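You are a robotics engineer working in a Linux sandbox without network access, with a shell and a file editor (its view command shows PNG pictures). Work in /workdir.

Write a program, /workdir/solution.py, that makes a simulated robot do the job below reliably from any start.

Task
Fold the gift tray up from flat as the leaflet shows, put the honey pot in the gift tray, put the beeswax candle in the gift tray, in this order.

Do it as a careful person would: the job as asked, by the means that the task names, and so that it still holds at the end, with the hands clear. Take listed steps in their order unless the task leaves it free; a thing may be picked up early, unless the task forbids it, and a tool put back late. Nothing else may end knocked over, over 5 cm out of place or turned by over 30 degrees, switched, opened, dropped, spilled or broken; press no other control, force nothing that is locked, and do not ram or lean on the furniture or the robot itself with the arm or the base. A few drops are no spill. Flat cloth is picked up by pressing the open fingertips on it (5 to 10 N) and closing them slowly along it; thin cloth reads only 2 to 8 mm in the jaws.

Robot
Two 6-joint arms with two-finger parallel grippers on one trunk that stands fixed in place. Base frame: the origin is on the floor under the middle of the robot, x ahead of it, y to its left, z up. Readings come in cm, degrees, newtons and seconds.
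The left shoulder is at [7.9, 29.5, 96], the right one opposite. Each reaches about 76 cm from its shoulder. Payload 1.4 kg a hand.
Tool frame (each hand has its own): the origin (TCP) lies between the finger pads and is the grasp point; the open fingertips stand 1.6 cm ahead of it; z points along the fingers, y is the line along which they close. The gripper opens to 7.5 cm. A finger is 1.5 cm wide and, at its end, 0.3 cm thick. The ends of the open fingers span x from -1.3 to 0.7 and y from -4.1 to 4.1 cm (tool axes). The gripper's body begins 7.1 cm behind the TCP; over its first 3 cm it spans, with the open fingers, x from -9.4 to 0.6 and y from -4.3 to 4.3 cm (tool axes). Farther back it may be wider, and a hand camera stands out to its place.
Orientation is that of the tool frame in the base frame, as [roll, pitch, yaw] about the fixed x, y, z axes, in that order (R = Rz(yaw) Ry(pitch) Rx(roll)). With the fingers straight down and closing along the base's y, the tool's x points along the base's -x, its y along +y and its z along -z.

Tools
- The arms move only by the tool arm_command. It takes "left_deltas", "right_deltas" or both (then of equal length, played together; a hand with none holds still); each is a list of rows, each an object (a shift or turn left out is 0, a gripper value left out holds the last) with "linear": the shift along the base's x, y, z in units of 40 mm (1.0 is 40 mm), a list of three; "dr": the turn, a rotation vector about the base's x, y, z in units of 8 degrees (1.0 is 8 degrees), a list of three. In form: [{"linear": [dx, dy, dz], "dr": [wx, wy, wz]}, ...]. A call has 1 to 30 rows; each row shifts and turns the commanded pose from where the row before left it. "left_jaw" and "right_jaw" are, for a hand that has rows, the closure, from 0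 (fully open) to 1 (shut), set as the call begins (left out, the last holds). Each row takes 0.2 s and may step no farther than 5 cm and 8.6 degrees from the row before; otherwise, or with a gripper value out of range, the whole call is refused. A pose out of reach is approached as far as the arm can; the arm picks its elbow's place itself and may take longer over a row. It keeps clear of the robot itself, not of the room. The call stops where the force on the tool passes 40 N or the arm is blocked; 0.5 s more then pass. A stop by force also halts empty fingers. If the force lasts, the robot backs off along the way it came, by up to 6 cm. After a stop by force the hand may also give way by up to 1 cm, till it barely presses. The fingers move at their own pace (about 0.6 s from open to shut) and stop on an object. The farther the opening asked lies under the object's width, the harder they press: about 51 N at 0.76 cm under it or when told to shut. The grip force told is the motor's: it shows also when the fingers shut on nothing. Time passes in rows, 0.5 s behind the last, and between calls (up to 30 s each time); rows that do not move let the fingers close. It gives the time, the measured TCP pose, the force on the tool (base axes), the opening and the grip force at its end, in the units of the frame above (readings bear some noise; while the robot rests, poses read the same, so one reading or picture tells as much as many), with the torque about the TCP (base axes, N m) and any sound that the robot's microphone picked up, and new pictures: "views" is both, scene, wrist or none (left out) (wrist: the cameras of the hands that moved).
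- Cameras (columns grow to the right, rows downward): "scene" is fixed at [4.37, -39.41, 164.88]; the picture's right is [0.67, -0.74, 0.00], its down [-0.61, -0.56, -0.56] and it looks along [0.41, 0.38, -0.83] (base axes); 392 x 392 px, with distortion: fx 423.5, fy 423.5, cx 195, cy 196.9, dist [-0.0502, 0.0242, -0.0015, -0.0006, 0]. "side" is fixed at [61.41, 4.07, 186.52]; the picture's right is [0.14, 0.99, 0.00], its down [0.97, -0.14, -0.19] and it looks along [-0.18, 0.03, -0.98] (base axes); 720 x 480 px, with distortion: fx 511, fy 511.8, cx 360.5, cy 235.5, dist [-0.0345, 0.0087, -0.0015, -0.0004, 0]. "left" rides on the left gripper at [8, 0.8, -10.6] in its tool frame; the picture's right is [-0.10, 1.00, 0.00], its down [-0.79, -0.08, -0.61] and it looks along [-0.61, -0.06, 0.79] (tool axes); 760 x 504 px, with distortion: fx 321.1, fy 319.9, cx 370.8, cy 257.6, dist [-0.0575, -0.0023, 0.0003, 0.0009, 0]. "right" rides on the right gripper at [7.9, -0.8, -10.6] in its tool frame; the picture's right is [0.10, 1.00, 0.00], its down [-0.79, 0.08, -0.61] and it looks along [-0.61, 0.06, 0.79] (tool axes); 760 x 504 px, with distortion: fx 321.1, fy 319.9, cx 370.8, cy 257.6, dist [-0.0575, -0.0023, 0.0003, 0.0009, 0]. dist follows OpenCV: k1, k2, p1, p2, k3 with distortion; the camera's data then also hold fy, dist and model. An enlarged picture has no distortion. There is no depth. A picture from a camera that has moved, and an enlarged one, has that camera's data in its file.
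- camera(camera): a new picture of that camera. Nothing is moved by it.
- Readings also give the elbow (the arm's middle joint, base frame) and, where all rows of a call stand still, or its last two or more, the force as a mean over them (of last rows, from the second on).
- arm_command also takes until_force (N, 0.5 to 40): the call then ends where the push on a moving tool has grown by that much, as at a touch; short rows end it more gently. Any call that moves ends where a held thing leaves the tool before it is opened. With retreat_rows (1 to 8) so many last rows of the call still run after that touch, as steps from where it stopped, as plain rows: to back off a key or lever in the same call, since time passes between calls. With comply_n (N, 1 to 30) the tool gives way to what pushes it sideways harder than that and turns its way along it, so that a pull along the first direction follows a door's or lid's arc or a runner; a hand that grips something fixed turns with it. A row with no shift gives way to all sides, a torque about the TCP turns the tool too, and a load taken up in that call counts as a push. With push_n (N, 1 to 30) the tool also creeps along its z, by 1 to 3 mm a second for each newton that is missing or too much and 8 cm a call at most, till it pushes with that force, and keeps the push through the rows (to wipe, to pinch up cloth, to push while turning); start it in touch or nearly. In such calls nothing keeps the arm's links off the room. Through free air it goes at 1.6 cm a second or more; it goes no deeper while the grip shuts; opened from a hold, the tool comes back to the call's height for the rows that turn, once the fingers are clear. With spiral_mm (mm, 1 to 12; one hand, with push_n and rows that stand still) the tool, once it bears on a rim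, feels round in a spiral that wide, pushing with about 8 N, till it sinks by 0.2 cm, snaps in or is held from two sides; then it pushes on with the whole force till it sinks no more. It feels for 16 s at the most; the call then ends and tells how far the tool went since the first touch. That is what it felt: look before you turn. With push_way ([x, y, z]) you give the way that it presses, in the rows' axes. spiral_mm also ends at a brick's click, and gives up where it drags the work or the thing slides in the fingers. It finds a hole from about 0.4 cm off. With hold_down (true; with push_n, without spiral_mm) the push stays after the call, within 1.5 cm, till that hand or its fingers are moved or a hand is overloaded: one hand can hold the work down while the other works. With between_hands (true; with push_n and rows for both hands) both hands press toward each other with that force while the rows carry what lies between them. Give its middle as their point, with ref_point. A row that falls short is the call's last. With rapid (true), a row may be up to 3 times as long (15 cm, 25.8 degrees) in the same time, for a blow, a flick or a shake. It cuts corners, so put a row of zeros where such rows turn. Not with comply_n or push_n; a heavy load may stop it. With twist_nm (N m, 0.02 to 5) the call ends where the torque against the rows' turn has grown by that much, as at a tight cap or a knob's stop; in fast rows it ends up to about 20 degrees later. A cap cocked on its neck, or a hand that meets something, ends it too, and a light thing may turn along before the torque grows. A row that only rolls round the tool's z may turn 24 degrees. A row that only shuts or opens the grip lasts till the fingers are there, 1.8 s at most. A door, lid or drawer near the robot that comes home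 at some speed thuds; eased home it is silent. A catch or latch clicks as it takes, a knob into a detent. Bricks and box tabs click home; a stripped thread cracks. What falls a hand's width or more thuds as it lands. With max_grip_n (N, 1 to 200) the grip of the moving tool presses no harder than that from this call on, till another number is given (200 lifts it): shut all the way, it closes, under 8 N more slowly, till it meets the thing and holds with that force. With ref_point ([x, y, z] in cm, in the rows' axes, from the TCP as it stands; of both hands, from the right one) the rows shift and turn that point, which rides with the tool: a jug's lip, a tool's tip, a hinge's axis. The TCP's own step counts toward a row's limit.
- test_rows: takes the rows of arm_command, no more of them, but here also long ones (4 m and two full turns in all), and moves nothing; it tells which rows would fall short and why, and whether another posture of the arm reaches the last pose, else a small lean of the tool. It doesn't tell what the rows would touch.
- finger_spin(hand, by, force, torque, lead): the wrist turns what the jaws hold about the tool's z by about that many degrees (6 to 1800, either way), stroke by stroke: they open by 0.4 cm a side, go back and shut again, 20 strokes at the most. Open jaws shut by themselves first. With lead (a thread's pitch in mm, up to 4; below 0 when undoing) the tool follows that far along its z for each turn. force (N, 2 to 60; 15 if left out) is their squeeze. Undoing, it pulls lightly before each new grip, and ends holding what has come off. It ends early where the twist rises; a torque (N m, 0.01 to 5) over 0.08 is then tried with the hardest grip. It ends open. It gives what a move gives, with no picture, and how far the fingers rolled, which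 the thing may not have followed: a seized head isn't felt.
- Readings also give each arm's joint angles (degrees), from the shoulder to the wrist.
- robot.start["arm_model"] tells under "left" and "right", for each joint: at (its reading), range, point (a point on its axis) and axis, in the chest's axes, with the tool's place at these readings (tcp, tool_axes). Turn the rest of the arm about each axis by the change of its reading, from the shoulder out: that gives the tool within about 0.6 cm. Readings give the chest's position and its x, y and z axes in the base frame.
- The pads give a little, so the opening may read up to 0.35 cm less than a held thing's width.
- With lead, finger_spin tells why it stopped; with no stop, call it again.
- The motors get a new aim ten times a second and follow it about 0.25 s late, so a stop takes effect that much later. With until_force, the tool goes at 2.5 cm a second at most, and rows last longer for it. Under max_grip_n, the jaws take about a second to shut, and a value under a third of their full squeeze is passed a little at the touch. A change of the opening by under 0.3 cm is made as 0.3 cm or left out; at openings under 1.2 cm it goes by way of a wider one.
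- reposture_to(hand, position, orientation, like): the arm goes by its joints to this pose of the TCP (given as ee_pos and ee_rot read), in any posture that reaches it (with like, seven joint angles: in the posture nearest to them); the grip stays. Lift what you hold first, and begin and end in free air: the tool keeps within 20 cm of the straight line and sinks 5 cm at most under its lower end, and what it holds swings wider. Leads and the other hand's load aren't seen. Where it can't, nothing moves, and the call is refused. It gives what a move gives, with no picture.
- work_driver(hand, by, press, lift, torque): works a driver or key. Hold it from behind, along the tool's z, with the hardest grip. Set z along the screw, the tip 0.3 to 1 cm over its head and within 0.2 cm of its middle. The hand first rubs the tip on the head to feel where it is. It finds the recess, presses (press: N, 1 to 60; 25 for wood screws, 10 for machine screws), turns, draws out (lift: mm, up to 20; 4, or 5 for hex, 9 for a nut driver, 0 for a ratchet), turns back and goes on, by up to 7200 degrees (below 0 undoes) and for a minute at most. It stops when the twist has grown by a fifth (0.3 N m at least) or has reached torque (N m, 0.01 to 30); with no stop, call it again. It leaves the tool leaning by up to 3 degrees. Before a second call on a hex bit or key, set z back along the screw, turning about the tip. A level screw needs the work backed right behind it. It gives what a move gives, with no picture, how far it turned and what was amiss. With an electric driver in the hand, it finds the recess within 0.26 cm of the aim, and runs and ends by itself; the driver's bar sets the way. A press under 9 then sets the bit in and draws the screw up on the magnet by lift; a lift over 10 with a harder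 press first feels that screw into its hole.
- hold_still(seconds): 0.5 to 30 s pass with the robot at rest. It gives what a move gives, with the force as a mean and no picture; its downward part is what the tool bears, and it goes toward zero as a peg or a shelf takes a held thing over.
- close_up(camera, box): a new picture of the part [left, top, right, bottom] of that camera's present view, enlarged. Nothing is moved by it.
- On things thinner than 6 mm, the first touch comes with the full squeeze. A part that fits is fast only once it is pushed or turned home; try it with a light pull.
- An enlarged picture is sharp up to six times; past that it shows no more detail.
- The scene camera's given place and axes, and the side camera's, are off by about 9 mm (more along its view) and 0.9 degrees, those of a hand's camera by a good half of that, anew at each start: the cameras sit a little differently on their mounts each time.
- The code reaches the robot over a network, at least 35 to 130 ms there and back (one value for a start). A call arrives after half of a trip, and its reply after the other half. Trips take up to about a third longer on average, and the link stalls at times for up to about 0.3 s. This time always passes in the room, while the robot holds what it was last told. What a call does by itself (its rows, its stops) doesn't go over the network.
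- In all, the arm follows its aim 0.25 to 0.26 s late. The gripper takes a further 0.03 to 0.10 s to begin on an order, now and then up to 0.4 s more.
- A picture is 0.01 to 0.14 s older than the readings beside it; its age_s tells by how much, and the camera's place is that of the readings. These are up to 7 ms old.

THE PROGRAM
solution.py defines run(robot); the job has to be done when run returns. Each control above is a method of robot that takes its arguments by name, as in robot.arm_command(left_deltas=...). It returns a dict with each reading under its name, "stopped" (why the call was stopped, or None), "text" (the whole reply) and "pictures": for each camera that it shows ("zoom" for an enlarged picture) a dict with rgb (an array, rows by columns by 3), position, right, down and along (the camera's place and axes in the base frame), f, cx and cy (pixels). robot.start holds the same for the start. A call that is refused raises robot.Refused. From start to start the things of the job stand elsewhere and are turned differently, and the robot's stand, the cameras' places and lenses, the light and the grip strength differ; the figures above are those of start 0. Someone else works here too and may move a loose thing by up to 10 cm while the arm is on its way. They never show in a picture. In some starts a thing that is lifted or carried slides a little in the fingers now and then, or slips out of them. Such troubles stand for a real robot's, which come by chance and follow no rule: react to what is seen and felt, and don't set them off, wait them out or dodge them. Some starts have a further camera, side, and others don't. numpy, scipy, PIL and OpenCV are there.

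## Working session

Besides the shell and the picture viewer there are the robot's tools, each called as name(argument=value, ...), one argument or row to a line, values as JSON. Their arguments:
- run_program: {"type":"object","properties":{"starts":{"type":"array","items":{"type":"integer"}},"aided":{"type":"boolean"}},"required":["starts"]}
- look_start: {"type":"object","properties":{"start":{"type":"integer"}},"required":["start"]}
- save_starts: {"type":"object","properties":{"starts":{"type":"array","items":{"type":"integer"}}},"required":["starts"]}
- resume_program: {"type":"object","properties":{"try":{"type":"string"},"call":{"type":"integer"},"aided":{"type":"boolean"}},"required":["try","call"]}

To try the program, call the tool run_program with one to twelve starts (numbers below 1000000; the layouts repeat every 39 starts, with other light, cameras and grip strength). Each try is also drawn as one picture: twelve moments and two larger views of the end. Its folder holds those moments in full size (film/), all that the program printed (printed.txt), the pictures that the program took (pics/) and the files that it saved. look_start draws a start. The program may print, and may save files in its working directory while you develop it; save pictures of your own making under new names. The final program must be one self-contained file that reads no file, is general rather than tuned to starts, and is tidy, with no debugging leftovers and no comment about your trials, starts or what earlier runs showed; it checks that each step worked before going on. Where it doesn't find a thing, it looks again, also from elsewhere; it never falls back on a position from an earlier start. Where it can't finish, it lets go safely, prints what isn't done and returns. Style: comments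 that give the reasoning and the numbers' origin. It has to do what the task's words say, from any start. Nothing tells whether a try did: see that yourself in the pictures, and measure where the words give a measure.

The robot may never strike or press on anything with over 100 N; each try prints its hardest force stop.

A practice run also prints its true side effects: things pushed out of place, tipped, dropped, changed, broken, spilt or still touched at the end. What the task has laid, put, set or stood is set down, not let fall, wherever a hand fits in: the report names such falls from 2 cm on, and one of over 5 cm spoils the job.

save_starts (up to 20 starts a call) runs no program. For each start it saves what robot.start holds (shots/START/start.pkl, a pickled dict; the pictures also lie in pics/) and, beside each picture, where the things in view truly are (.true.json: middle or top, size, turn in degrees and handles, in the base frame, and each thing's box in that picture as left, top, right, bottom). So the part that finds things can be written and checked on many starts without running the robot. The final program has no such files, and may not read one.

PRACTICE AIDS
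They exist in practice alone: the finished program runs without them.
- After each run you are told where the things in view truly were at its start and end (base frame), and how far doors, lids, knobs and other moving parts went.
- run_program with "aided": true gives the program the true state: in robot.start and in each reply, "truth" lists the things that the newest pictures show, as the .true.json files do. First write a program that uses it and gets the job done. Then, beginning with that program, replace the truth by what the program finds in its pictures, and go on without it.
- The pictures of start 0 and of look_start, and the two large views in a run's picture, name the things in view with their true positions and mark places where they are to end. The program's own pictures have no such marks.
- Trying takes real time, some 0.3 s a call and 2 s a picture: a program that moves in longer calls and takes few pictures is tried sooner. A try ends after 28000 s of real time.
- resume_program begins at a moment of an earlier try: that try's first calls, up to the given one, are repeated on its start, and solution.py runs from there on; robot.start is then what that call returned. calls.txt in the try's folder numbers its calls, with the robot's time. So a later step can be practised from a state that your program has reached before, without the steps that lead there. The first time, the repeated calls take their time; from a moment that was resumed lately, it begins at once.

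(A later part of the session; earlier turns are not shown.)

```bash
cd /workdir && cat src/c_arm.py
```

```text
# ---------------------------------------------------------------- the arms

DOWN = np.diag([-1.0, 1.0, -1.0])
TIP = np.array([0.0, 0.0, 1.7])
# Link lengths and ranges are those of the robot's arm_model, whose third joint never moves.
SHOULDER, WRIST = np.array([6.0, 30.0, 96.0]), np.array([4.4, 0.0, 16.63])
UPPER_ARM, FOREARM, FOREARM_BEND, HAND_LINK = 26.4, 25.224, 13.76, 7.4
RANGES = np.array([[-148, 173], [-88, 118], [FOREARM_BEND, 175], [-88, 88], [2, 178], [-118, 118]])
# Each joint is a spring (N m per degree) behind dry friction, which leaves it this many degrees short.
STIFFNESS = np.radians([80, 80, 80, 10, 10, 10])
LAG = np.array([0.3, 1.1, 0.85, 0.8, 0.75, 0.65])


class Pose:
    """The point between the fingertips, the tool's axes, and the force to press with there."""

    def __init__(self, point, axes, force=np.zeros(3)):
        self.point, self.axes, self.force = np.array(point, float), axes, np.array(force, float)

    def moved(self, shift):
        return Pose(self.point + shift, self.axes)

    def turned(self, vector, about):
        rotation = turn(vector)
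        return Pose(about + rotation @ (self.point - about), rotation @ self.axes)

    def back(self, distance):
        return self.moved(-distance * self.axes[:, 2])

    def pressing(self, force):
        return Pose(self.point, self.axes, force)

    def towards(self, other, part):
        return Pose(self.point + part * (other.point - self.point),
                    turn(part * turn_vector(other.axes @ self.axes.T)) @ self.axes,
                    self.force + part * (other.force - self.force))


def pointing(camera, tilt=0.0, way=0.0):
    """Tool axes with the camera at one azimuth and the fingers tilted from straight down toward another."""
    return turn(tilt * unit(way - 90)) @ turn((camera - 180) * UP) @ DOWN


def touching(point, axes, gap=0.0, normal=UP):
    """The pose in which the fingertips (1.5 by 0.3 cm each) touch a face at a point with their nearest corner."""
    return Pose(point + axes[:, :2] @ (np.clip(normal @ axes[:, :2] / 0.1, -1, 1) * [0.75, gap / 2 + 0.3]), axes)


def on_panel(u, v, heading, flip):
    """A grip on a panel, in the flat blank's axes: where the fingertips are and which way they point."""
    return Pose([u, v, 0], np.c_[flip * unit(heading + 90), flip * UP, unit(heading)])


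def forward(side, joints):
    """TCP and tool axes for six joint angles."""
    swing, pitch = turn(-side * joints[0] * UP), sum(joints[1:4]) - 180
    links = np.array([joints[1], joints[1] + joints[2] - FOREARM_BEND, pitch + 180])
    reach = np.array([UPPER_ARM, FOREARM, HAND_LINK])
    axes = swing @ turn(pitch * LEFT) @ turn(side * (joints[4] - 90) * FORWARD) @ turn(side * joints[5] * UP) @ DOWN
    wrist = SHOULDER * [1, side, 1] + swing @ [2 + reach @ sin(links), 0, reach @ cos(links)]
    return wrist + axes @ WRIST, axes


def inverse(side, tcp, axes):
    """Joint angles for tool poses (any number at once), and how many cm the arm is short of full stretch."""
    wrist = tcp - axes @ WRIST - SHOULDER * [1, side, 1]
    swing = angle_of(wrist[..., 0], wrist[..., 1])
    rows = np.moveaxis(axes @ DOWN, (-2, -1), (0, 1))
    outward, across = cos(swing) * rows[0] + sin(swing) * rows[1], cos(swing) * rows[1] - sin(swing) * rows[0]
    pitch = angle_of(rows[2, 2], outward[2])
    r = length(wrist[..., :2]) - 2 + HAND_LINK * sin(pitch)
    z = wrist[..., 2] + HAND_LINK * cos(pitch)
    span = np.hypot(r, z)
    elbow = np.degrees(np.arccos(np.clip((span ** 2 - UPPER_ARM ** 2 - FOREARM ** 2) / (2 * UPPER_ARM * FOREARM), -1, 1)))
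    lift = angle_of(z, r) - angle_of(UPPER_ARM + FOREARM * cos(elbow), FOREARM * sin(elbow))
    elbow = elbow + FOREARM_BEND
    joints = np.stack([-side * swing, lift, elbow, pitch + 180 - lift - elbow,
                       90 - side * np.degrees(np.arcsin(np.clip(across[2], -1, 1))),
                       side * angle_of(across[1], across[0])], -1)
    return joints, UPPER_ARM + FOREARM - span


class Arm:
    """One arm: its calibration, what it was last told, and the commands that bring it to a pose."""

    def __init__(self, name, side, reply):
        self.name, self.side = name, side
        # Camera shift (3) and turn (3) on the hand, joint offsets (6), shift of the whole arm (3).
        self.error = np.zeros(15)
        self.read(reply)
        self.adopt(self.measured)
        picture = reply["pictures"][name]
        tcp, axes = forward(side, self.measured)
        self.mount = (picture["position"] - tcp) @ axes, np.array([picture[k] for k in ("right", "down", "along")]) @ axes

    def read(self, reply):
        axes = Rotation.from_euler("xyz", reply[self.name + "_ee_rot"], degrees=True).as_matrix()
        self.measured = inverse(self.side, np.array(reply[self.name + "_ee_pos"], float), axes)[0]
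        self.gap = reply[self.name + "_finger_gap"]

    def adopt(self, joints):
        """Takes these joint angles as what the robot now holds as its command."""
        self.planned, self.sent = joints.copy(), forward(self.side, joints)
        self.way, self.force = np.zeros(6), np.zeros(3)

    def true_pose(self, joints, error=None):
        error = self.error if error is None else error
        tcp, axes = forward(self.side, joints + error[6:12])
        return Pose(tcp + error[12:] + axes @ TIP, axes)

    @property
    def pose(self):
        return self.true_pose(self.measured)

    @property
    def aim(self):
        return self.true_pose(self.planned).pressing(self.force)

    def solve(self, points, axes):
        """The joint readings for fingertip poses, and how many degrees they keep from their limits."""
        joints, slack = inverse(self.side, points - axes @ TIP - self.error[12:], axes)
        joints = joints - self.error[6:12]
        # Near full stretch the elbow's angle says little, so each cm of reach left counts as 5 degrees.
        return joints, np.minimum(np.minimum(joints - RANGES[:, 0], RANGES[:, 1] - joints).min(-1), 5 * slack)

    def joints_in(self, view):
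        """The joint readings at which a picture of this hand's camera was taken."""
        axes = view.axes.T @ self.mount[1]
        return inverse(self.side, view.position - axes @ self.mount[0], axes)[0]

    def place_camera(self, view, hand, error):
        view.position = hand.point + hand.axes @ (self.mount[0] + error[:3] - TIP)
        view.axes = self.mount[1] @ (hand.axes @ turn(error[3:6])).T

    def levers(self, joints):
        """How far the fingertips go for each joint's turn, in m per radian."""
        here = self.true_pose(joints).point
        return np.array([self.true_pose(joints + step).point - here for step in 0.01 * np.eye(6)]) / np.radians(1)

    def digs_in(self, pose, way):
        """By how many N a finger on the table presses harder for each N that holds it back along a way."""
        levers = self.levers(self.solve(pose.point, pose.axes)[0])
        give = levers.T @ (levers / STIFFNESS[:, None])
        return give[2] @ way / give[2, 2]

    def command(self, pose):
        """The TCP pose to ask for: ahead by each joint's lag, and by the spring travel that gives the force."""
        joints, spare = self.solve(pose.point, pose.axes)
        if spare < 0:
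            raise Failed(f"the {self.name} hand cannot reach")
        self.way = np.clip(self.way + (joints - self.planned) / 0.1, -1, 1)
        self.planned, self.force = joints, pose.force
        springs = self.levers(joints) @ pose.force / STIFFNESS if pose.force.any() else 0
        return forward(self.side, joints + LAG * self.way + springs)


def row(start, end, part=1.0):
    """One row of arm_command: that part of the way between two TCP poses, in its units of 4 cm and 8 degrees."""
    return {"linear": (part * (end[0] - start[0]) / 4).tolist(),
            "dr": (part * turn_vector(end[1] @ start[1].T) / 8).tolist()}
```

```bash
cd /workdir && cat src/d_see.py
```

```text
# ---------------------------------------------------------------- seeing

class View:
    """One picture with its camera; the camera's pose may be corrected by a fit."""

    def __init__(self, picture):
        self.rgb = np.asarray(picture["rgb"])
        self.position = np.array(picture["position"], float)
        self.axes = np.array([picture["right"], picture["down"], picture["along"]], float)
        self.focal = np.array([picture["f"], picture.get("fy", picture["f"])], float)
        self.centre = np.array([picture["cx"], picture["cy"]], float)
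        self.dist = picture.get("dist", [0.0] * 5)
        red, green, blue = cv2.split(cv2.GaussianBlur(self.rgb.astype(np.float32), (0, 0), 0.7))
        # Green against blue is 0.6 to 0.9 on the yellow card, lit or shaded, and under 0.35 on wood.
        self.yellow = (green - blue) / (green + blue + 16)
        dark = (np.maximum(red, green) < 62) & (self.yellow < 0.42)
        # Broad dark areas are the robot's hands; the card's dark cut edges are too thin to count.
        self.hidden = cv2.dilate(cv2.morphologyEx(dark.astype(np.uint8), cv2.MORPH_OPEN, np.ones((9, 9))),
                                 np.ones((7, 7))).astype(np.float32)
        # +1 where the picture is yellow, -1 where it is not, 0 where a hand is in the way.
        self.vote = np.clip((self.yellow - 0.4) / 0.1, -1, 1) * (1 - self.hidden)

    def project(self, points):
        local = (np.asarray(points, float) - self.position) @ self.axes.T
        depth = np.maximum(local[..., 2], 1e-3)
        x, y = local[..., 0] / depth, local[..., 1] / depth
        k1, k2, p1, p2, k3 = self.dist
        r = np.minimum(x * x + y * y, 3.0)
        gain = 1 + k1 * r + k2 * r * r + k3 * r ** 3
        bent = np.stack([x * gain + 2 * p1 * x * y + p2 * (r + 2 * x * x),
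                         y * gain + p1 * (r + 2 * y * y) + 2 * p2 * x * y], -1)
        return np.clip(bent * self.focal + self.centre, -1e4, 1e4)

    def ground(self, pixel, height):
        """Where the ray through a pixel meets a level plane."""
        lens = np.array([[self.focal[0], 0, self.centre[0]], [0, self.focal[1], self.centre[1]], [0, 0, 1]])
        ray = np.r_[cv2.undistortPoints(np.array([[pixel]], float), lens, np.array(self.dist))[0, 0], 1] @ self.axes
        return self.position + ray * (height - self.position[2]) / min(ray[2], -1e-3)

    def sample(self, image, pixels, outside=0.0):
        pixels = pixels.astype(np.float32)
        return cv2.remap(image, pixels[..., 0], pixels[..., 1], cv2.INTER_LINEAR,
                         borderMode=cv2.BORDER_CONSTANT, borderValue=outside)


def edge_points(tray, sides=0):
    """Points along the cut edges (sides of 1 or -1 put them on a face), their way out of the card, its normal."""
    rotations, shifts = (part[EDGE_PANEL] for part in tray.frames())
    points = np.einsum("nij,nj->ni", rotations, EDGE_PLACE + np.multiply.outer(sides, UP) * CARD / 2) + shifts
    return points, np.einsum("nij,nj->ni", rotations, EDGE_OUT), rotations[:, :, 2]


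def covered(tray, eye, points, own=None):
    """Whether a panel (other than each point's own) lies between the eye and the points."""
    hit = np.zeros(len(points), bool)
    for k, (rotation, shift, panel) in enumerate(zip(*tray.frames(), PANELS.values())):
        a, b = (eye - shift) @ rotation, (points - shift) @ rotation
        t = a[2] / np.where(abs(a[2] - b[:, 2]) < 1e-9, 1e-9, a[2] - b[:, 2])
        cross = a[:2] + t[:, None] * (b[:, :2] - a[:2])
        outline = np.array(panel[3])
        edge = np.roll(outline, -1, 0) - outline
        offset = cross[:, None] - outline
        area = edge[:, 0] * offset[..., 1] - edge[:, 1] * offset[..., 0]
        inside = (area >= 0).all(1) | (area <= 0).all(1)
        hit |= inside & (t > 0) & (t < 1) & (True if own is None else own != k)
    return hit


def backed(tray, eye, points, own=None):
    """Whether the eye sees card in the direction of the points, however far behind them."""
    return covered(tray, eye, eye + 3 * (points - eye), own)


def match_edges(view, tray, reach):
    """Looks across each visible model edge, up to reach pixels, for where the yellow ends.

    Returns which points were looked at, which were found, where, the direction looked along, and on which face.
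    """
    eye = view.position
    middles, outward, facing = edge_points(tray)
    to_eye = (eye - middles) / length(eye - middles)[:, None]
    cut_shows = (outward * to_eye).sum(1) > 0.3
    sides = np.sign((facing * to_eye).sum(1))
    pixels = view.project(middles)
    along = view.project(middles + 0.05 * np.cross(facing, outward)) - pixels
    normal = along[:, ::-1] * [1, -1] / (length(along)[:, None] + 1e-9)
    wide, thick = ((normal * (view.project(middles + 0.05 * way) - pixels)).sum(1) / 0.05 for way in (outward, facing))
    # A face seen nearly edge-on (under 2.5 px per cm) shows too little yellow, but its brown cut
    # face ends the yellow of the card behind it. So does that of any edge with card behind.
    thin = abs(wide) < 2.5
    near, far = (backed(tray, eye, middles + 0.6 * way * sides[:, None] * facing, EDGE_PANEL) for way in SIGNS)
    sides = np.where(thin & ~near, -sides, sides)
    normal *= np.where(thin, -sides * np.sign(thick), np.sign(wide))[:, None]
    points = edge_points(tray, sides)[0]
    pixels = view.project(points)
    usable = np.where(thin, cut_shows & (near | far) & (abs(thick) > 5),
                      cut_shows | (EDGE_PANEL == 0) | ~backed(tray, eye, points + 0.3 * outward, EDGE_PANEL))
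    usable &= ~covered(tray, eye, points - 0.15 * outward, EDGE_PANEL)
    usable &= view.sample(view.hidden, pixels[None], 1.0)[0] < 0.5
    steps = np.arange(-reach - 3, reach + 4)
    line = pixels[:, None] + steps[None, :, None] * normal[:, None]
    profile = view.sample(view.yellow, line)
    inner = (profile[:, :-6] + profile[:, 1:-5] + profile[:, 2:-4]) / 3
    drop = inner - (profile[:, 4:-2] + profile[:, 5:-1]) / 2
    drop[(inner < 0.45) | (view.sample(view.hidden, line, 1.0)[:, 3:-3] > 0.5)] = 0
    weight = np.minimum(drop, 0.35) * np.exp(-0.5 * (steps[3:-3] / reach) ** 2) + 0.1 * drop
    peak = (drop >= np.roll(drop, 1, 1)) & (drop >= np.roll(drop, -1, 1))
    peak[:, [0, -1]] = False
    best = np.argmax(weight * peak, 1)
    rows = np.arange(len(best))
    found = usable & peak[rows, best] & (drop[rows, best] > 0.17)
    before, here, after = (drop[rows, np.clip(best + k, 0, 2 * reach)] for k in (-1, 0, 1))
    fine = np.clip(0.5 * (before - after) / np.minimum(before - 2 * here + after, -1e-6), -0.5, 0.5)
    return usable, found, pixels + (best - reach + fine)[:, None] * normal, normal, sides


def search(views, tray, span, step, yaw_span, yaw_step):
    """The tray shifted and turned on a grid to where its outline best parts yellow from the rest."""
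    probes = []
    for view in views:
        points, outward, _ = (part[EDGE_PANEL > 0][::3] for part in edge_points(tray))
        outside = points + max(0.6, step / 2) * outward
        outside = outside[~backed(tray, view.position, outside)]
        inside = points - max(0.6, step / 2) * outward
        probes.append((np.r_[inside, outside] - tray.middle, np.r_[np.ones(len(inside)), -np.ones(len(outside))]))
    steps = step * np.arange(-round(span / step), round(span / step) + 1)
    shifts = np.array([[x, y, 0] for x in steps for y in steps])
    yaws = yaw_step * np.arange(-round(yaw_span / yaw_step), round(yaw_span / yaw_step) + 1)
    score = np.array([sum(view.sample(view.vote, view.project((tray.middle + shifts)[:, None]
                                                               + points @ turn(yaw * UP).T)) @ signs
                          for view, (points, signs) in zip(views, probes)) for yaw in yaws])
    # Among equal scores the nearest place wins.
    score = score - 0.3 * length(shifts) / step - 0.3 * abs(yaws)[:, None] / yaw_step
    yaw, shift = np.unravel_index(score.argmax(), score.shape)
    return tray.copy().move(yaws[yaw] * UP, tray.middle, shifts[shift])


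def find_fingertips(views, guesses):
    """The two open fingertips: the top of what stays dark in all of one hand's pictures, near each guess."""
    bright = cv2.GaussianBlur(np.max([view.rgb.max(2) for view in views], 0).astype(np.float32), (0, 0), 0.6)
    tips = []
    for left, top in guesses.astype(int) - 45:
        patch = cv2.resize(bright[top:top + 130, left:left + 90], None, fx=3, fy=3)
        dark = cv2.morphologyEx((patch < np.percentile(patch, [8, 70]).mean()).astype(np.uint8),
                                cv2.MORPH_OPEN, np.ones((7, 7)))
        labels = ndimage.label(dark)[0]
        rows, columns = np.nonzero(labels == np.bincount(labels[-1], minlength=2)[1:].argmax() + 1)
        if len(rows) == 0 or rows.min() == 0:
            return None
        tips.append([left + (columns[rows < rows.min() + 6].mean() - 1) / 3, top + (rows.min() - 1) / 3])
    return np.array(tips)


def find_table_edge(views, y):
    """x of the table's front edge at y: the longest straight step from dark to the table's pale wood."""
    xs, ys = np.arange(5, 50, 0.1), np.arange(-30, 30, 0.5)
    best = (0.0, None)
    for slope in np.arange(-0.06, 0.061, 0.01):
        grid = np.stack(np.broadcast_arrays(xs[:, None] + slope * ys, y + ys, TABLE), -1)
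        support = np.zeros(len(xs) - 6)
        for view in views:
            pixels = view.project(grid)
            blue = view.sample(view.rgb[..., 2].astype(np.float32), pixels, np.nan)
            yellow = view.sample(view.yellow, pixels) > 0.55
            wood = np.percentile(view.rgb[..., 2], 80)
            step = np.clip((blue[6:] - blue[:-6]) / wood, 0, 0.6) * (blue[6:] > 0.5 * wood)
            support += np.nansum(step * ~yellow[:-6], 1)
        support = ndimage.gaussian_filter1d(support, 2.0)
        best = max(best, (support.max(), xs[3 + support.argmax()]), key=lambda pair: pair[0])
    # A full step of 0.6 along 12 cm is the least that counts.
    return best[1] if best[0] > 0.6 * 24 else None


# Radius against height of the two things, as measured in pictures. Where the pot turns its pale
# label to the camera, only the part above the label is coloured, so that is a second outline.
SHAPES = {"honey pot": np.array([[[2.55, 0.1], [2.6, 4.9], [2.55, 6.5]], [[2.6, 4.0], [2.6, 4.9], [2.55, 6.5]]]),
          "beeswax candle": np.array([[[2.2, 0.1], [2.3, 1.0], [2.15, 2.0], [1.8, 3.0], [1.25, 4.0], [0.5, 4.7]]])}


def against_table(view, tray):
    """What sets a thing off from the table, namely its deep colour, and where the tray does not spoil that."""
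    red, _, blue = cv2.split(view.rgb.astype(np.float32))
    usable = 1 - view.hidden
    for corners in tray.outlines():
        if ((corners - view.position) @ view.axes[2]).min() > 1:
            hull = cv2.convexHull(view.project(corners).astype(np.int32))
            cv2.polylines(cv2.fillConvexPoly(usable, hull, 0), [hull], True, 0, 9)
    return np.clip(((red - blue) / (red + blue + 16) - 0.3) / 0.3, 0, 1), usable


def against_tray(view, tray):
    """In the tray a thing stands out only by being lighter than the shaded card, as seen through the opening."""
    opening = view.project([tray.at(7.5 * e, 5 * s, END_HEIGHT) for e, s in ((1, 1), (1, -1), (-1, -1), (-1, 1))])
    usable = cv2.fillConvexPoly(np.zeros_like(view.hidden), opening.astype(np.int32), 1) * (1 - view.hidden)
    return np.log(cv2.GaussianBlur(view.rgb[..., 0].astype(np.float32), (0, 0), 0.7) + 16), usable


def outline_score(view, shapes, feet, offset, image, usable):
    """For each foot point, how much higher an image is just inside the thing's outline than outside."""
    ray = feet + 3 * UP - view.position
    level = np.cross(ray, UP)
    rising = np.cross(level, ray)
    around = np.arange(0, 360, 12)[:, None, None]
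    normal = cos(around) * level / length(level)[:, None] + sin(around) * rising / length(rising)[:, None]
    flat = length(normal[..., :2])[..., None] + 1e-6
    scores = []
    for shape in shapes:
        radius, height = shape[(flat * shape[:, 0] + normal[..., 2:] * shape[:, 1]).argmax(-1)].transpose(2, 0, 1)
        rim = feet + radius[..., None] * normal * [1, 1, 0] / flat + height[..., None] * UP
        inside, outside = view.project(rim - offset * normal), view.project(rim + offset * normal)
        seen = view.sample(usable, inside) * view.sample(usable, outside)
        scores.append((seen * (view.sample(image, inside) - view.sample(image, outside))).mean(0))
    return np.mean(scores, 0)


def orangeness(view, foot):
    """How far the reddest part of what stands there leans to red: honey is above 0.2, wax and card below."""
    points = foot + np.mgrid[-1.5:1.6:0.5, -1.5:1.6:0.5, 0.5:4.6:0.5].reshape(3, -1).T
    red, green, blue = view.sample(view.rgb.astype(np.float32), view.project(points)[None])[0].T
    deep = (red - blue) / (red + blue + 16) > 0.5
    return np.percentile(((red - green) / (red + green + 1))[deep], 85) if deep.sum() > 60 else np.nan


def find_thing(name, views, tray, low, high, alone=False):
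    """The foot of a thing that stands between two corners on the table, or None.

    Unless it is known to be alone there, its colour has to tell it from the other thing.
    """
    shape = SHAPES[name]
    feet = np.mgrid[low[0]:high[0], low[1]:high[1], TABLE:TABLE + 1].reshape(3, -1).T
    images = {view: against_table(view, tray) for view in views}
    scores = np.array([outline_score(view, shape, feet, 0.8, *images[view]) for view in views])
    # The leaflet's yellow drawings stand off the table, so no two views agree on a place for them.
    total = scores.sum(0)
    for _ in range(6):
        best = total.argmax()
        if scores[:, best].max() > 0.35:
            clear = [view for view, score in zip(views, scores[:, best]) if score > 0.6 * scores[:, best].max()]
            # From straight above the pot shows only its lid, so one picture of the honey is enough.
            hues = [hue for hue in (orangeness(view, feet[best]) for view in clear) if not np.isnan(hue)]
            if alone or hues and (max(hues) > 0.2) == (name == "honey pot"):
                near = feet[best] + np.mgrid[-1.5:1.55:0.1, -1.5:1.55:0.1, 0:1].reshape(3, -1).T
                return near[sum(outline_score(view, shape, near, 0.25, *images[view]) for view in clear).argmax()]
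        total[length(feet - feet[best]) < 6] = -1
    return None


def find_in_tray(name, views, tray, near):
    """The foot of a thing that stands in the tray within 3 cm of a point, or None."""
    feet = np.array([tray.at(u, v, CARD) for u, v in np.mgrid[-5.5:5.6:0.3, -2.7:2.8:0.3].reshape(2, -1).T])
    scores = sum(outline_score(view, SHAPES[name], feet, 0.35, *against_tray(view, tray)) for view in views)
    scores = scores * (length((feet - near)[:, :2]) < 3) / len(views)
    # The empty tray's own shading scores up to 0.1, a thing 0.15 and more.
    return feet[scores.argmax()] if scores.max() > 0.125 else None


class Tracker:
    """A Kalman filter over both arms' calibration and the tray, fed with the card's edges in hand pictures.

    The hands truly lie some degrees and millimetres from their readings. Constant joint offsets,
    a shift of the arm and the camera's seat explain that to about 1 mm and 0.4 degrees.
    """

    ARM_SPREAD = np.r_[[0.5] * 3, [0.4] * 3, [1.0, 1.0, 1.0, 1.5, 1.5, 2.0], [0.7] * 3]
    # The corner of each open finger that its camera sees as the tip, in tool axes from the TCP.
    FINGERTIPS = np.array([[0.72, -3.92, 1.55], [0.72, 3.92, 1.55]])

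    def __init__(self, arms):
        self.arms = arms
        self.tray = Tray(np.r_[42.0, 0.0, TABLE, np.zeros(3 + len(HINGES))])
        self.spread = np.diag(np.r_[self.ARM_SPREAD, self.ARM_SPREAD, np.full(len(self.tray.state), 0.2)] ** 2)
        self.doubt(10, 30)

    def reset(self, index, spread):
        self.spread[index, :] = self.spread[:, index] = 0
        self.spread[index, index] = spread ** 2

    def doubt(self, shift, yaw, lean=0.0, folds=None):
        """Says how far off the tray's state may be now that it was handled; without lean it lies on the table."""
        for k, spread in enumerate([shift, shift, shift if lean else 0.03, lean + 0.15, lean + 0.15, yaw]):
            self.reset(30 + k, spread)
        for hinge, spread in (folds or {}).items():
            self.reset(36 + HINGES.index(hinge), spread)

    def part(self, arm):
        return slice(0, 15) if arm is self.arms[0] else slice(15, 30)

    @property
    def state(self):
        return np.r_[self.arms[0].error, self.arms[1].error, self.tray.state]

    def store(self, state, spread):
        for arm in self.arms:
            arm.error = state[self.part(arm)].copy()
        self.tray.state[:] = state[30:48]
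        self.spread = spread[:48, :48].copy()

    def seat_camera(self, arm, views):
        """Finds how the camera sits on its hand from where it sees the open fingertips."""
        view, state = views[0], self.state

        def tips(x):
            arm.place_camera(view, Pose(TIP, np.eye(3)), x[self.part(arm)])
            return view.project(self.FINGERTIPS).ravel()

        joints, guess = arm.joints_in(view), tips(state)
        slope = np.array([tips(state + step) - guess for step in 0.01 * np.eye(48)]).T / 0.01
        arm.place_camera(view, arm.true_pose(joints, np.zeros(15)), np.zeros(15))
        seen = find_fingertips(views, guess.reshape(2, 2))
        if seen is None:
            return False
        miss = seen.ravel() - guess
        weight = np.linalg.inv(slope @ self.spread @ slope.T + 1.5 ** 2 * np.eye(4))
        if miss @ weight @ miss > 25:
            return False
        gain = self.spread @ slope.T @ weight
        self.store(state + gain @ miss, self.spread - gain @ slope @ self.spread)
        return True

    def fit(self, arm, view, joints, span=1.5, yaw_span=6.0, loaded=False):
        """Corrects the state from one picture and the camera's pose in it. Returns how well it fits; 0 if not."""
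        # The last six numbers are this one picture's unexplained hand pose, which grows under load.
        wobble = np.repeat([0.4, 1.2] if loaded else [0.12, 0.4], 3)
        prior = np.r_[self.state, np.zeros(6)]
        spread = np.diag(np.r_[np.zeros(48), wobble ** 2])
        spread[:48, :48] = self.spread
        precision = np.linalg.inv(spread)

        def model(x):
            hand = arm.true_pose(joints, x[self.part(arm)])
            arm.place_camera(view, hand.turned(x[51:], hand.point).moved(x[48:51]), x[self.part(arm)])
            return Tray(x[30:48])

        def misses(x):
            points = edge_points(model(x), sides)[0][found]
            return np.einsum("ni,ni->n", view.project(points) - pixels[found], normals[found])

        state = prior.copy()
        tray = model(state)
        if span > 3:
            tray = search([view], tray, span, 1.5, yaw_span, 5.0)
        state[30:48] = search([view], tray, min(span, 2.0), 0.5, min(yaw_span, 6.0), 2.0).state
        free = np.r_[np.arange(48)[self.part(arm)], 30:54]
        for reach in (16, 16, 10, 6, 4):
            usable, found, pixels, normals, sides = match_edges(view, model(state), reach)
            if found.sum() < 25:
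                break
            miss, slope = misses(state), np.zeros((found.sum(), len(state)))
            slope[:, free] = np.array([misses(state + step) - miss for step in 0.01 * np.eye(54)[free]]).T / 0.01
            start, left = state, miss
            for _ in range(4):
                weighted = slope.T / (reach / 3) ** 2 / (1 + (4 * left / reach) ** 2)
                spread = np.linalg.inv(precision + weighted @ slope)
                state = prior + spread @ weighted @ (slope @ (start - prior) - miss)
                left = miss + slope @ (state - start)
        usable, found, *_ = match_edges(view, model(state), 3)
        self.quality = usable.sum(), found.sum(), (state - prior) @ precision @ (state - prior)
        if found.sum() < max(25, 0.55 * usable.sum()) or self.quality[2] > 70:
            model(prior)
            return 0
        self.store(state, spread)
        return found.sum() - usable.sum() / 2
```

```bash
cd /workdir && cat src/e_move.py
```

```text
# ---------------------------------------------------------------- moving

OPEN = 7.5
# Balls round the hand (x, y, z from the TCP, radius): body, finger rail, wrist, camera and its stalk.
HAND = np.array([[-4.4, 0, -11.6, 4.8], [-4.4, 3.2, -9.2, 2.6], [-4.4, -3.2, -9.2, 2.6], [-4.4, 0, -17.5, 4.3],
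                 [-7.6, 0, -8.9, 2.0], [8.4, 0, -11.8, 2.0], [3.5, 0, -13.0, 1.5]])
FINGER = np.array([[-0.2, 0.3, 0.5, 1.0], [-1.5, 0.5, -2.4, 1.7], [-3.0, 0.7, -5.4, 2.3]])
# The robot's guard keeps the hand off its own beam, which acts like a box up to this x and z.
BEAM = np.array([16.0, 86.0])
# Hands pass over the table at this height, above the pot and the upright end flaps (11.5 cm).
CRUISE = TABLE + 14


def balls(poses, gap):
    """Centres (pose, ball, 3) and radii of the balls round the hand; the fingers' come last."""
    fingers = FINGER + [0, gap / 2, 0, 0]
    local = np.r_[HAND, fingers, fingers * [1, -1, 1, 1]]
    points, axes = np.array([p.point for p in poses]), np.array([p.axes for p in poses])
    return points[:, None] + (local[:, :3] - TIP) @ axes.transpose(0, 2, 1), local[:, 3]


def finger_room(pose, gap, points):
    """The least distance of points from the fingers: wedges that widen by 30 degrees along -x and 13 along y."""
    x, y, z = ((points - pose.point) @ pose.axes).T
    out = abs(y) - gap / 2
    return np.max([x - 0.7, (-0.75 - x) * cos(30) + z * sin(30), out - 0.3 + z * sin(13), -out, z, -z - 9], 0).min()


def apart(poses, gap, others, other_gap):
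    """The least distance between two hands that go through these poses together."""
    (a, radii), (b, other_radii) = balls(poses, gap), balls(others, other_gap)
    return (length(a[:, :, None] - b[:, None]) - radii[:, None] - other_radii).min()


class Mover:
    """The robot's calls, with the arms' friction, calibration and surroundings taken into account."""

    def __init__(self, robot):
        self.robot = robot
        self.arms = [Arm("left", 1, robot.start), Arm("right", -1, robot.start)]
        self.tracker = Tracker(self.arms)
        self.tray = self.tracker.tray
        self.edge = None
        # The things' feet in the base frame, and in the tray's axes for those that stand in it.
        self.things, self.placed = {}, {}
        self.heard = ""
        # After a step has gone wrong, its postures' scores are shaken by up to this factor, so that another is tried.
        self.variety, self.dice = 1.0, np.random.default_rng(0)

    def arm(self, side):
        return self.arms[0 if side > 0 else 1]

    def other(self, arm):
        return self.arm(-arm.side)

    def call(self, control, **arguments):
        try:
            reply = getattr(self.robot, control)(**arguments)
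        except self.robot.Refused as refusal:
            raise Failed(f"a move was refused ({refusal})")
        for arm in self.arms:
            if f"{arm.name}_ee_pos" in reply:
                arm.read(reply)
        self.heard += str(reply.get("heard", ""))
        return reply

    def wait(self, seconds):
        self.call("hold_still", seconds=seconds)

    def synchronise(self, arm):
        """Makes the robot's command for this hand a known one; the hand must be in free air."""
        tcp, axes = forward(arm.side, arm.measured)
        joints = arm.measured.copy()
        self.call("reposture_to", hand=arm.name, position=tcp.tolist(),
                  orientation=Rotation.from_matrix(axes).as_euler("xyz", degrees=True).tolist())
        arm.adopt(joints)

    def move(self, paths, pace=1.0, gaps=None, rest=0, **options):
        """Takes hands through equally long lists of poses in step, at pace cm a row, and sets their openings."""
        gaps = gaps or {}
        starts = {arm: arm.aim for arm in paths}
        steps = []
        for ends in zip(*paths.values()):
            legs = list(zip(starts.values(), ends))
            count = int(np.ceil(max(max(length(b.point - a.point) / pace, (length(b.force) - length(a.force)) / 0.9,
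                                        length(turn_vector(b.axes @ a.axes.T)) / min(7.5, 7 * pace), 0.1)
                                    for a, b in legs)))
            steps += [[a.towards(b, (k + 1) / count) for a, b in legs] for k in range(count)]
            starts = dict(zip(paths, ends))
        for k, arm in enumerate(paths):
            if steps and self.spare(arm, [step[k] for step in steps]) < 0:
                raise Failed(f"the {arm.name} hand cannot reach")
        rows = {arm: [] for arm in [*paths, *gaps]}
        for step in steps:
            commands = {arm: arm.command(pose) for arm, pose in zip(paths, step)}
            # A row may be 5 cm and 8.6 degrees long at most.
            count = int(max(max(length(end[0] - arm.sent[0]) / 4.8, length(turn_vector(end[1] @ arm.sent[1].T)) / 8.4)
                            for arm, end in commands.items())) + 1
            for arm in rows:
                rows[arm] += [row(arm.sent, commands[arm], 1 / count) if arm in paths else {}] * count
                arm.sent = commands.get(arm, arm.sent)
        total = max(len(next(iter(rows.values()))) + rest, 1)
        size = int(np.ceil(total / np.ceil(total / 30)))
        for first in range(0, total, size):
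            arguments = {f"{arm.name}_deltas": (rows[arm] + [{}] * total)[first:min(first + size, total)] for arm in rows}
            arguments.update({f"{arm.name}_jaw": 1 - gap / OPEN for arm, gap in gaps.items()})
            reply = self.call("arm_command", **arguments, **options)
            # Fingers that only open are sometimes told as out of reach, when the hand merely sags by 3 degrees.
            trouble = reply["stopped"] or next((key for key in reply if "out of reach" in key and paths), None)
            if trouble:
                # A stop makes the measured poses the command, for both arms.
                for arm in self.arms if reply["stopped"] else paths:
                    arm.adopt(arm.measured)
                raise (Slipped if "left the tool" in trouble else Failed)(f"a move ended early ({trouble})")

    def go(self, arm, *poses, gap=None, **options):
        self.move({arm: list(poses)}, gaps=None if gap is None else {arm: gap}, **options)

    def grip(self, arm, gap, force=200):
        """Opens or shuts the fingers, and gives them the time for it; a force of 200 means no limit."""
        self.move({}, gaps={arm: gap}, rest=4, max_grip_n=force)

    def press(self, touches, force):
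        """Sets fingertips down and presses; at 11 cm/s the first touch alone would pass the 40 N stop."""
        self.move({arm: [touch.moved(0.8 * UP)] for arm, touch in touches.items()}, pace=1.5, rest=1)
        if any(length(arm.pose.point - arm.aim.point) > 1.5 for arm in touches):
            raise Failed("a finger came down on something")
        self.move({arm: [touch.pressing(-force * UP)] for arm, touch in touches.items()}, pace=0.2, rest=1)

    def nudge(self, arm, pose, **options):
        """A move with card loose between the fingers, which the robot may take for a held thing that gets lost."""
        other, aim = self.other(arm), self.other(arm).aim
        try:
            self.go(arm, pose, **options)
        except Slipped:
            self.go(other, aim)
            self.go(arm, pose, **options)

    def insist(self, arm, poses, limit=7.0, **options):
        """Goes from pose to pose against the card, pressing with whatever it takes to keep up, up to a limit."""
        for pose in poses:
            # In its softest direction an arm gives 1 cm to 1.3 N.
            force = arm.force + 1.3 * (arm.aim.point - arm.pose.point)
            self.nudge(arm, pose.pressing(force * limit / max(length(force), limit)), rest=1, **options)

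    def above(self, arm, pose, height):
        """The pose raised to a height, and eased toward a comfortable one as far as the joints need it."""
        raised = pose.moved(max(height - pose.point[2], 0) * UP)
        outward = (pose.point - SHOULDER * [1, arm.side, 1])[:2]
        away = angle_of(*outward)
        camera = away + 180 + np.clip(wrap(angle_of(*pose.axes[:2, 0]) - away - 180), -100, 100)
        easy = Pose(raised.point - max(length(outward) - 50, 0) * unit(away), pointing(camera, 20, away))
        eased = [raised.towards(easy, part) for part in np.linspace(0, 1, 9)]
        return max(eased, key=lambda candidate: min(self.spare(arm, [candidate]), 4))

    def route(self, arm, goal, height=CRUISE):
        """Poses that lead up to a height, across by the joints, and down to a goal."""
        ends = [self.above(arm, pose, height) for pose in (arm.aim, goal)]
        first, last = (arm.solve(pose.point, pose.axes)[0] for pose in ends)
        across = []
        for part in np.linspace(0, 1, int(abs(last - first).max() / 20) + 2)[1:-1]:
            pose = arm.true_pose(first + part * (last - first))
            pose.point[2] = ends[0].point[2] * (1 - part) + ends[1].point[2] * part
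            across.append(self.above(arm, pose, height))
        return [ends[0]] + across + [ends[1], goal]

    def routes(self, goals, height=CRUISE):
        routes = {arm: self.route(arm, goal, height) for arm, goal in goals.items()}
        count = max(map(len, routes.values()))
        return {arm: r[:-2] + r[-2:-1] * (count - len(r) + 1) + r[-1:] for arm, r in routes.items()}

    def travel(self, goals, height=CRUISE, gaps=None):
        """Brings free hands to their goals at the same time."""
        self.move(self.routes(goals, height), pace=3.5, gaps=gaps, rest=1)

    def spare(self, arm, poses):
        return arm.solve(np.array([p.point for p in poses]), np.array([p.axes for p in poses]))[1].min()

    def room(self, arm, poses, gap=0.0, tray=None, ignore=None):
        """The least clearance (cm) of a hand in these poses; 4 degrees to a joint's limit count as 1 cm."""
        centres, radii = balls(poses, gap)
        body, body_radii = centres[:, :len(HAND)], radii[:len(HAND)]
        rooms = [self.spare(arm, poses) / 4, (body[..., 2] - body_radii).min() - TABLE + 1,
                 (length(np.maximum(body[..., ::2] - BEAM, 0)) - body_radii).min() + 1]
        for name, foot in self.things.items():
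            if name != ignore:
                beyond = np.stack([length((centres - foot)[..., :2]) - 2.6, (centres - foot)[..., 2] - 6.5], -1)
                rooms.append((length(np.maximum(beyond, 0)) - radii).min())
        if self.edge is not None:
            # The leaflet's stand is at the back of the table; the hands keep to the front 40 cm.
            rooms.append(self.edge + 42 - (centres[..., 0] + radii).max())
        if tray:
            rim = tray.rim(ignore)
            rooms.append((length(body[:, :, None] - rim[::3]) - body_radii[:, None]).min() + 1)
            rooms.append(0.5 + 2 * min(finger_room(pose, gap, rim) for pose in poses))
        self.rooms = rooms
        return min(rooms)

    def berth(self, *trays):
        """How far the tray in these states stays from the pot and the candle."""
        rim = np.concatenate([tray.rim() for tray in trays])
        return min(length((rim - foot)[:, :2]).min() - 2.6 for foot in self.things.values())

    def ease(self, arm, poses, *arguments, **options):
        """A posture's score: its room, up to 3 cm, less a little for a twisted wrist."""
        twist = abs(arm.solve(poses[0].point, poses[0].axes)[0][5])
        return min(self.room(arm, poses, *arguments, **options), 3) * (1 - twist / 800)

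    def objection(self, paths):
        """What the robot's own guards have against taking hands through these poses in step, if anything."""
        rows = {}
        for arm, poses in paths.items():
            if self.spare(arm, poses) < 0.5:
                return f"{arm.name} hand cannot reach"
            ends = [arm.sent, *map(copy.copy(arm).command, poses)]
            rows[f"{arm.name}_deltas"] = [row(a, b) for a, b in zip(ends, ends[1:])]
        text = self.call("test_rows", **rows)["text"]
        return text if "short" in text else ""

    def choose(self, options, what):
        """The best of (score, {arm: poses}, ...) that the robot allows, together with the way there."""
        options = sorted((option for option in options if option[0] > 0),
                         key=lambda option: -option[0] * self.dice.uniform(1, self.variety))
        barred, asked = set(), 0
        for _, paths, *more in options:
            marks = {arm: (arm, poses[-1].point.tobytes(), poses[-1].axes.tobytes()) for arm, poses in paths.items()}
            if barred.isdisjoint(marks.values()) and (asked := asked + 1) <= 40:
                routes = self.routes({arm: poses[0] for arm, poses in paths.items()})
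                objection = self.objection({arm: routes[arm][:-1] + poses for arm, poses in paths.items()})
                if not objection:
                    return paths, *more
                # Unless the hands are in each other's way, a posture that fails will fail with any partner.
                barred.update(marks[arm] for arm in paths if f"{arm.name} hand" in objection and "other arm" not in objection)
        raise Failed(f"no posture was found to {what}")

    def picture(self, arm):
        view = View(self.robot.camera(camera=arm.name)["pictures"][arm.name])
        joints = arm.joints_in(view)
        arm.place_camera(view, arm.true_pose(joints), arm.error)
        return view, joints

    def notice(self, views, reach=13):
        """Looks for the things round where they last stood. Returns the names of those seen."""
        seen = []
        for name, foot in self.things.items():
            # From lower than 37 degrees a picture says little about the distance.
            steep = [view for view in views if (view.position - foot)[2] > 0.6 * length(view.position - foot)]
            if name in self.placed:
                self.things[name] = self.tray.at(*self.placed[name])
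            elif steep:
                alone = sum(length(other - foot) < 2 * reach for other in self.things.values()) == 1
                low, high = np.clip([foot[:2] - reach, foot[:2] + reach], [self.edge, -99], [self.edge + 42, 99])
                found = find_thing(name, steep, self.tray, low, high, alone)
                if found is None and (found := find_in_tray(name, steep, self.tray, foot)) is not None:
                    self.placed[name] = self.tray.local(found)
                if found is not None:
                    self.things[name] = found
                    seen.append(name)
        return seen

    def look(self, *arms, span=1.5, loaded=False, guesses=({},)):
        """Fits the tray in new pictures of these hands, searching wider if it is not where it was expected.

        Each guess gives angles that creases may now have; the first one is what was intended.
        """
        tracker, pictures = self.tracker, [(arm, *self.picture(arm)) for arm in arms]
        for reach, yaw_reach in (span, 4 * span), (12, 30):
            before, results = (tracker.state, tracker.spread), []
            for guess in guesses:
                tracker.store(*before)
                for hinge, angle in guess.items():
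                    self.tray[hinge] = angle
                    tracker.reset(36 + HINGES.index(hinge), 8)
                scores = [tracker.fit(*picture, reach, yaw_reach, loaded) for picture in pictures]
                if any(scores):
                    scores = [score or tracker.fit(*picture, 0.5, 2, loaded) for score, picture in zip(scores, pictures)]
                    # Card in front of card shows few edges, so what was intended has a head start of 10 points.
                    results.append((sum(scores) + 10 * (guess is guesses[0]), tracker.state, tracker.spread))
            if results:
                tracker.store(*max(results, key=lambda result: result[0])[1:])
                return [view for _, view, _ in pictures]
            tracker.store(*before)
            tracker.doubt(6, 20, 6.0 * (abs(self.tray.state[3:5]).max() > 2), {h: 8.0 for h in HINGES if self.tray[h] > 5})
        raise Failed("the tray was not seen")
```

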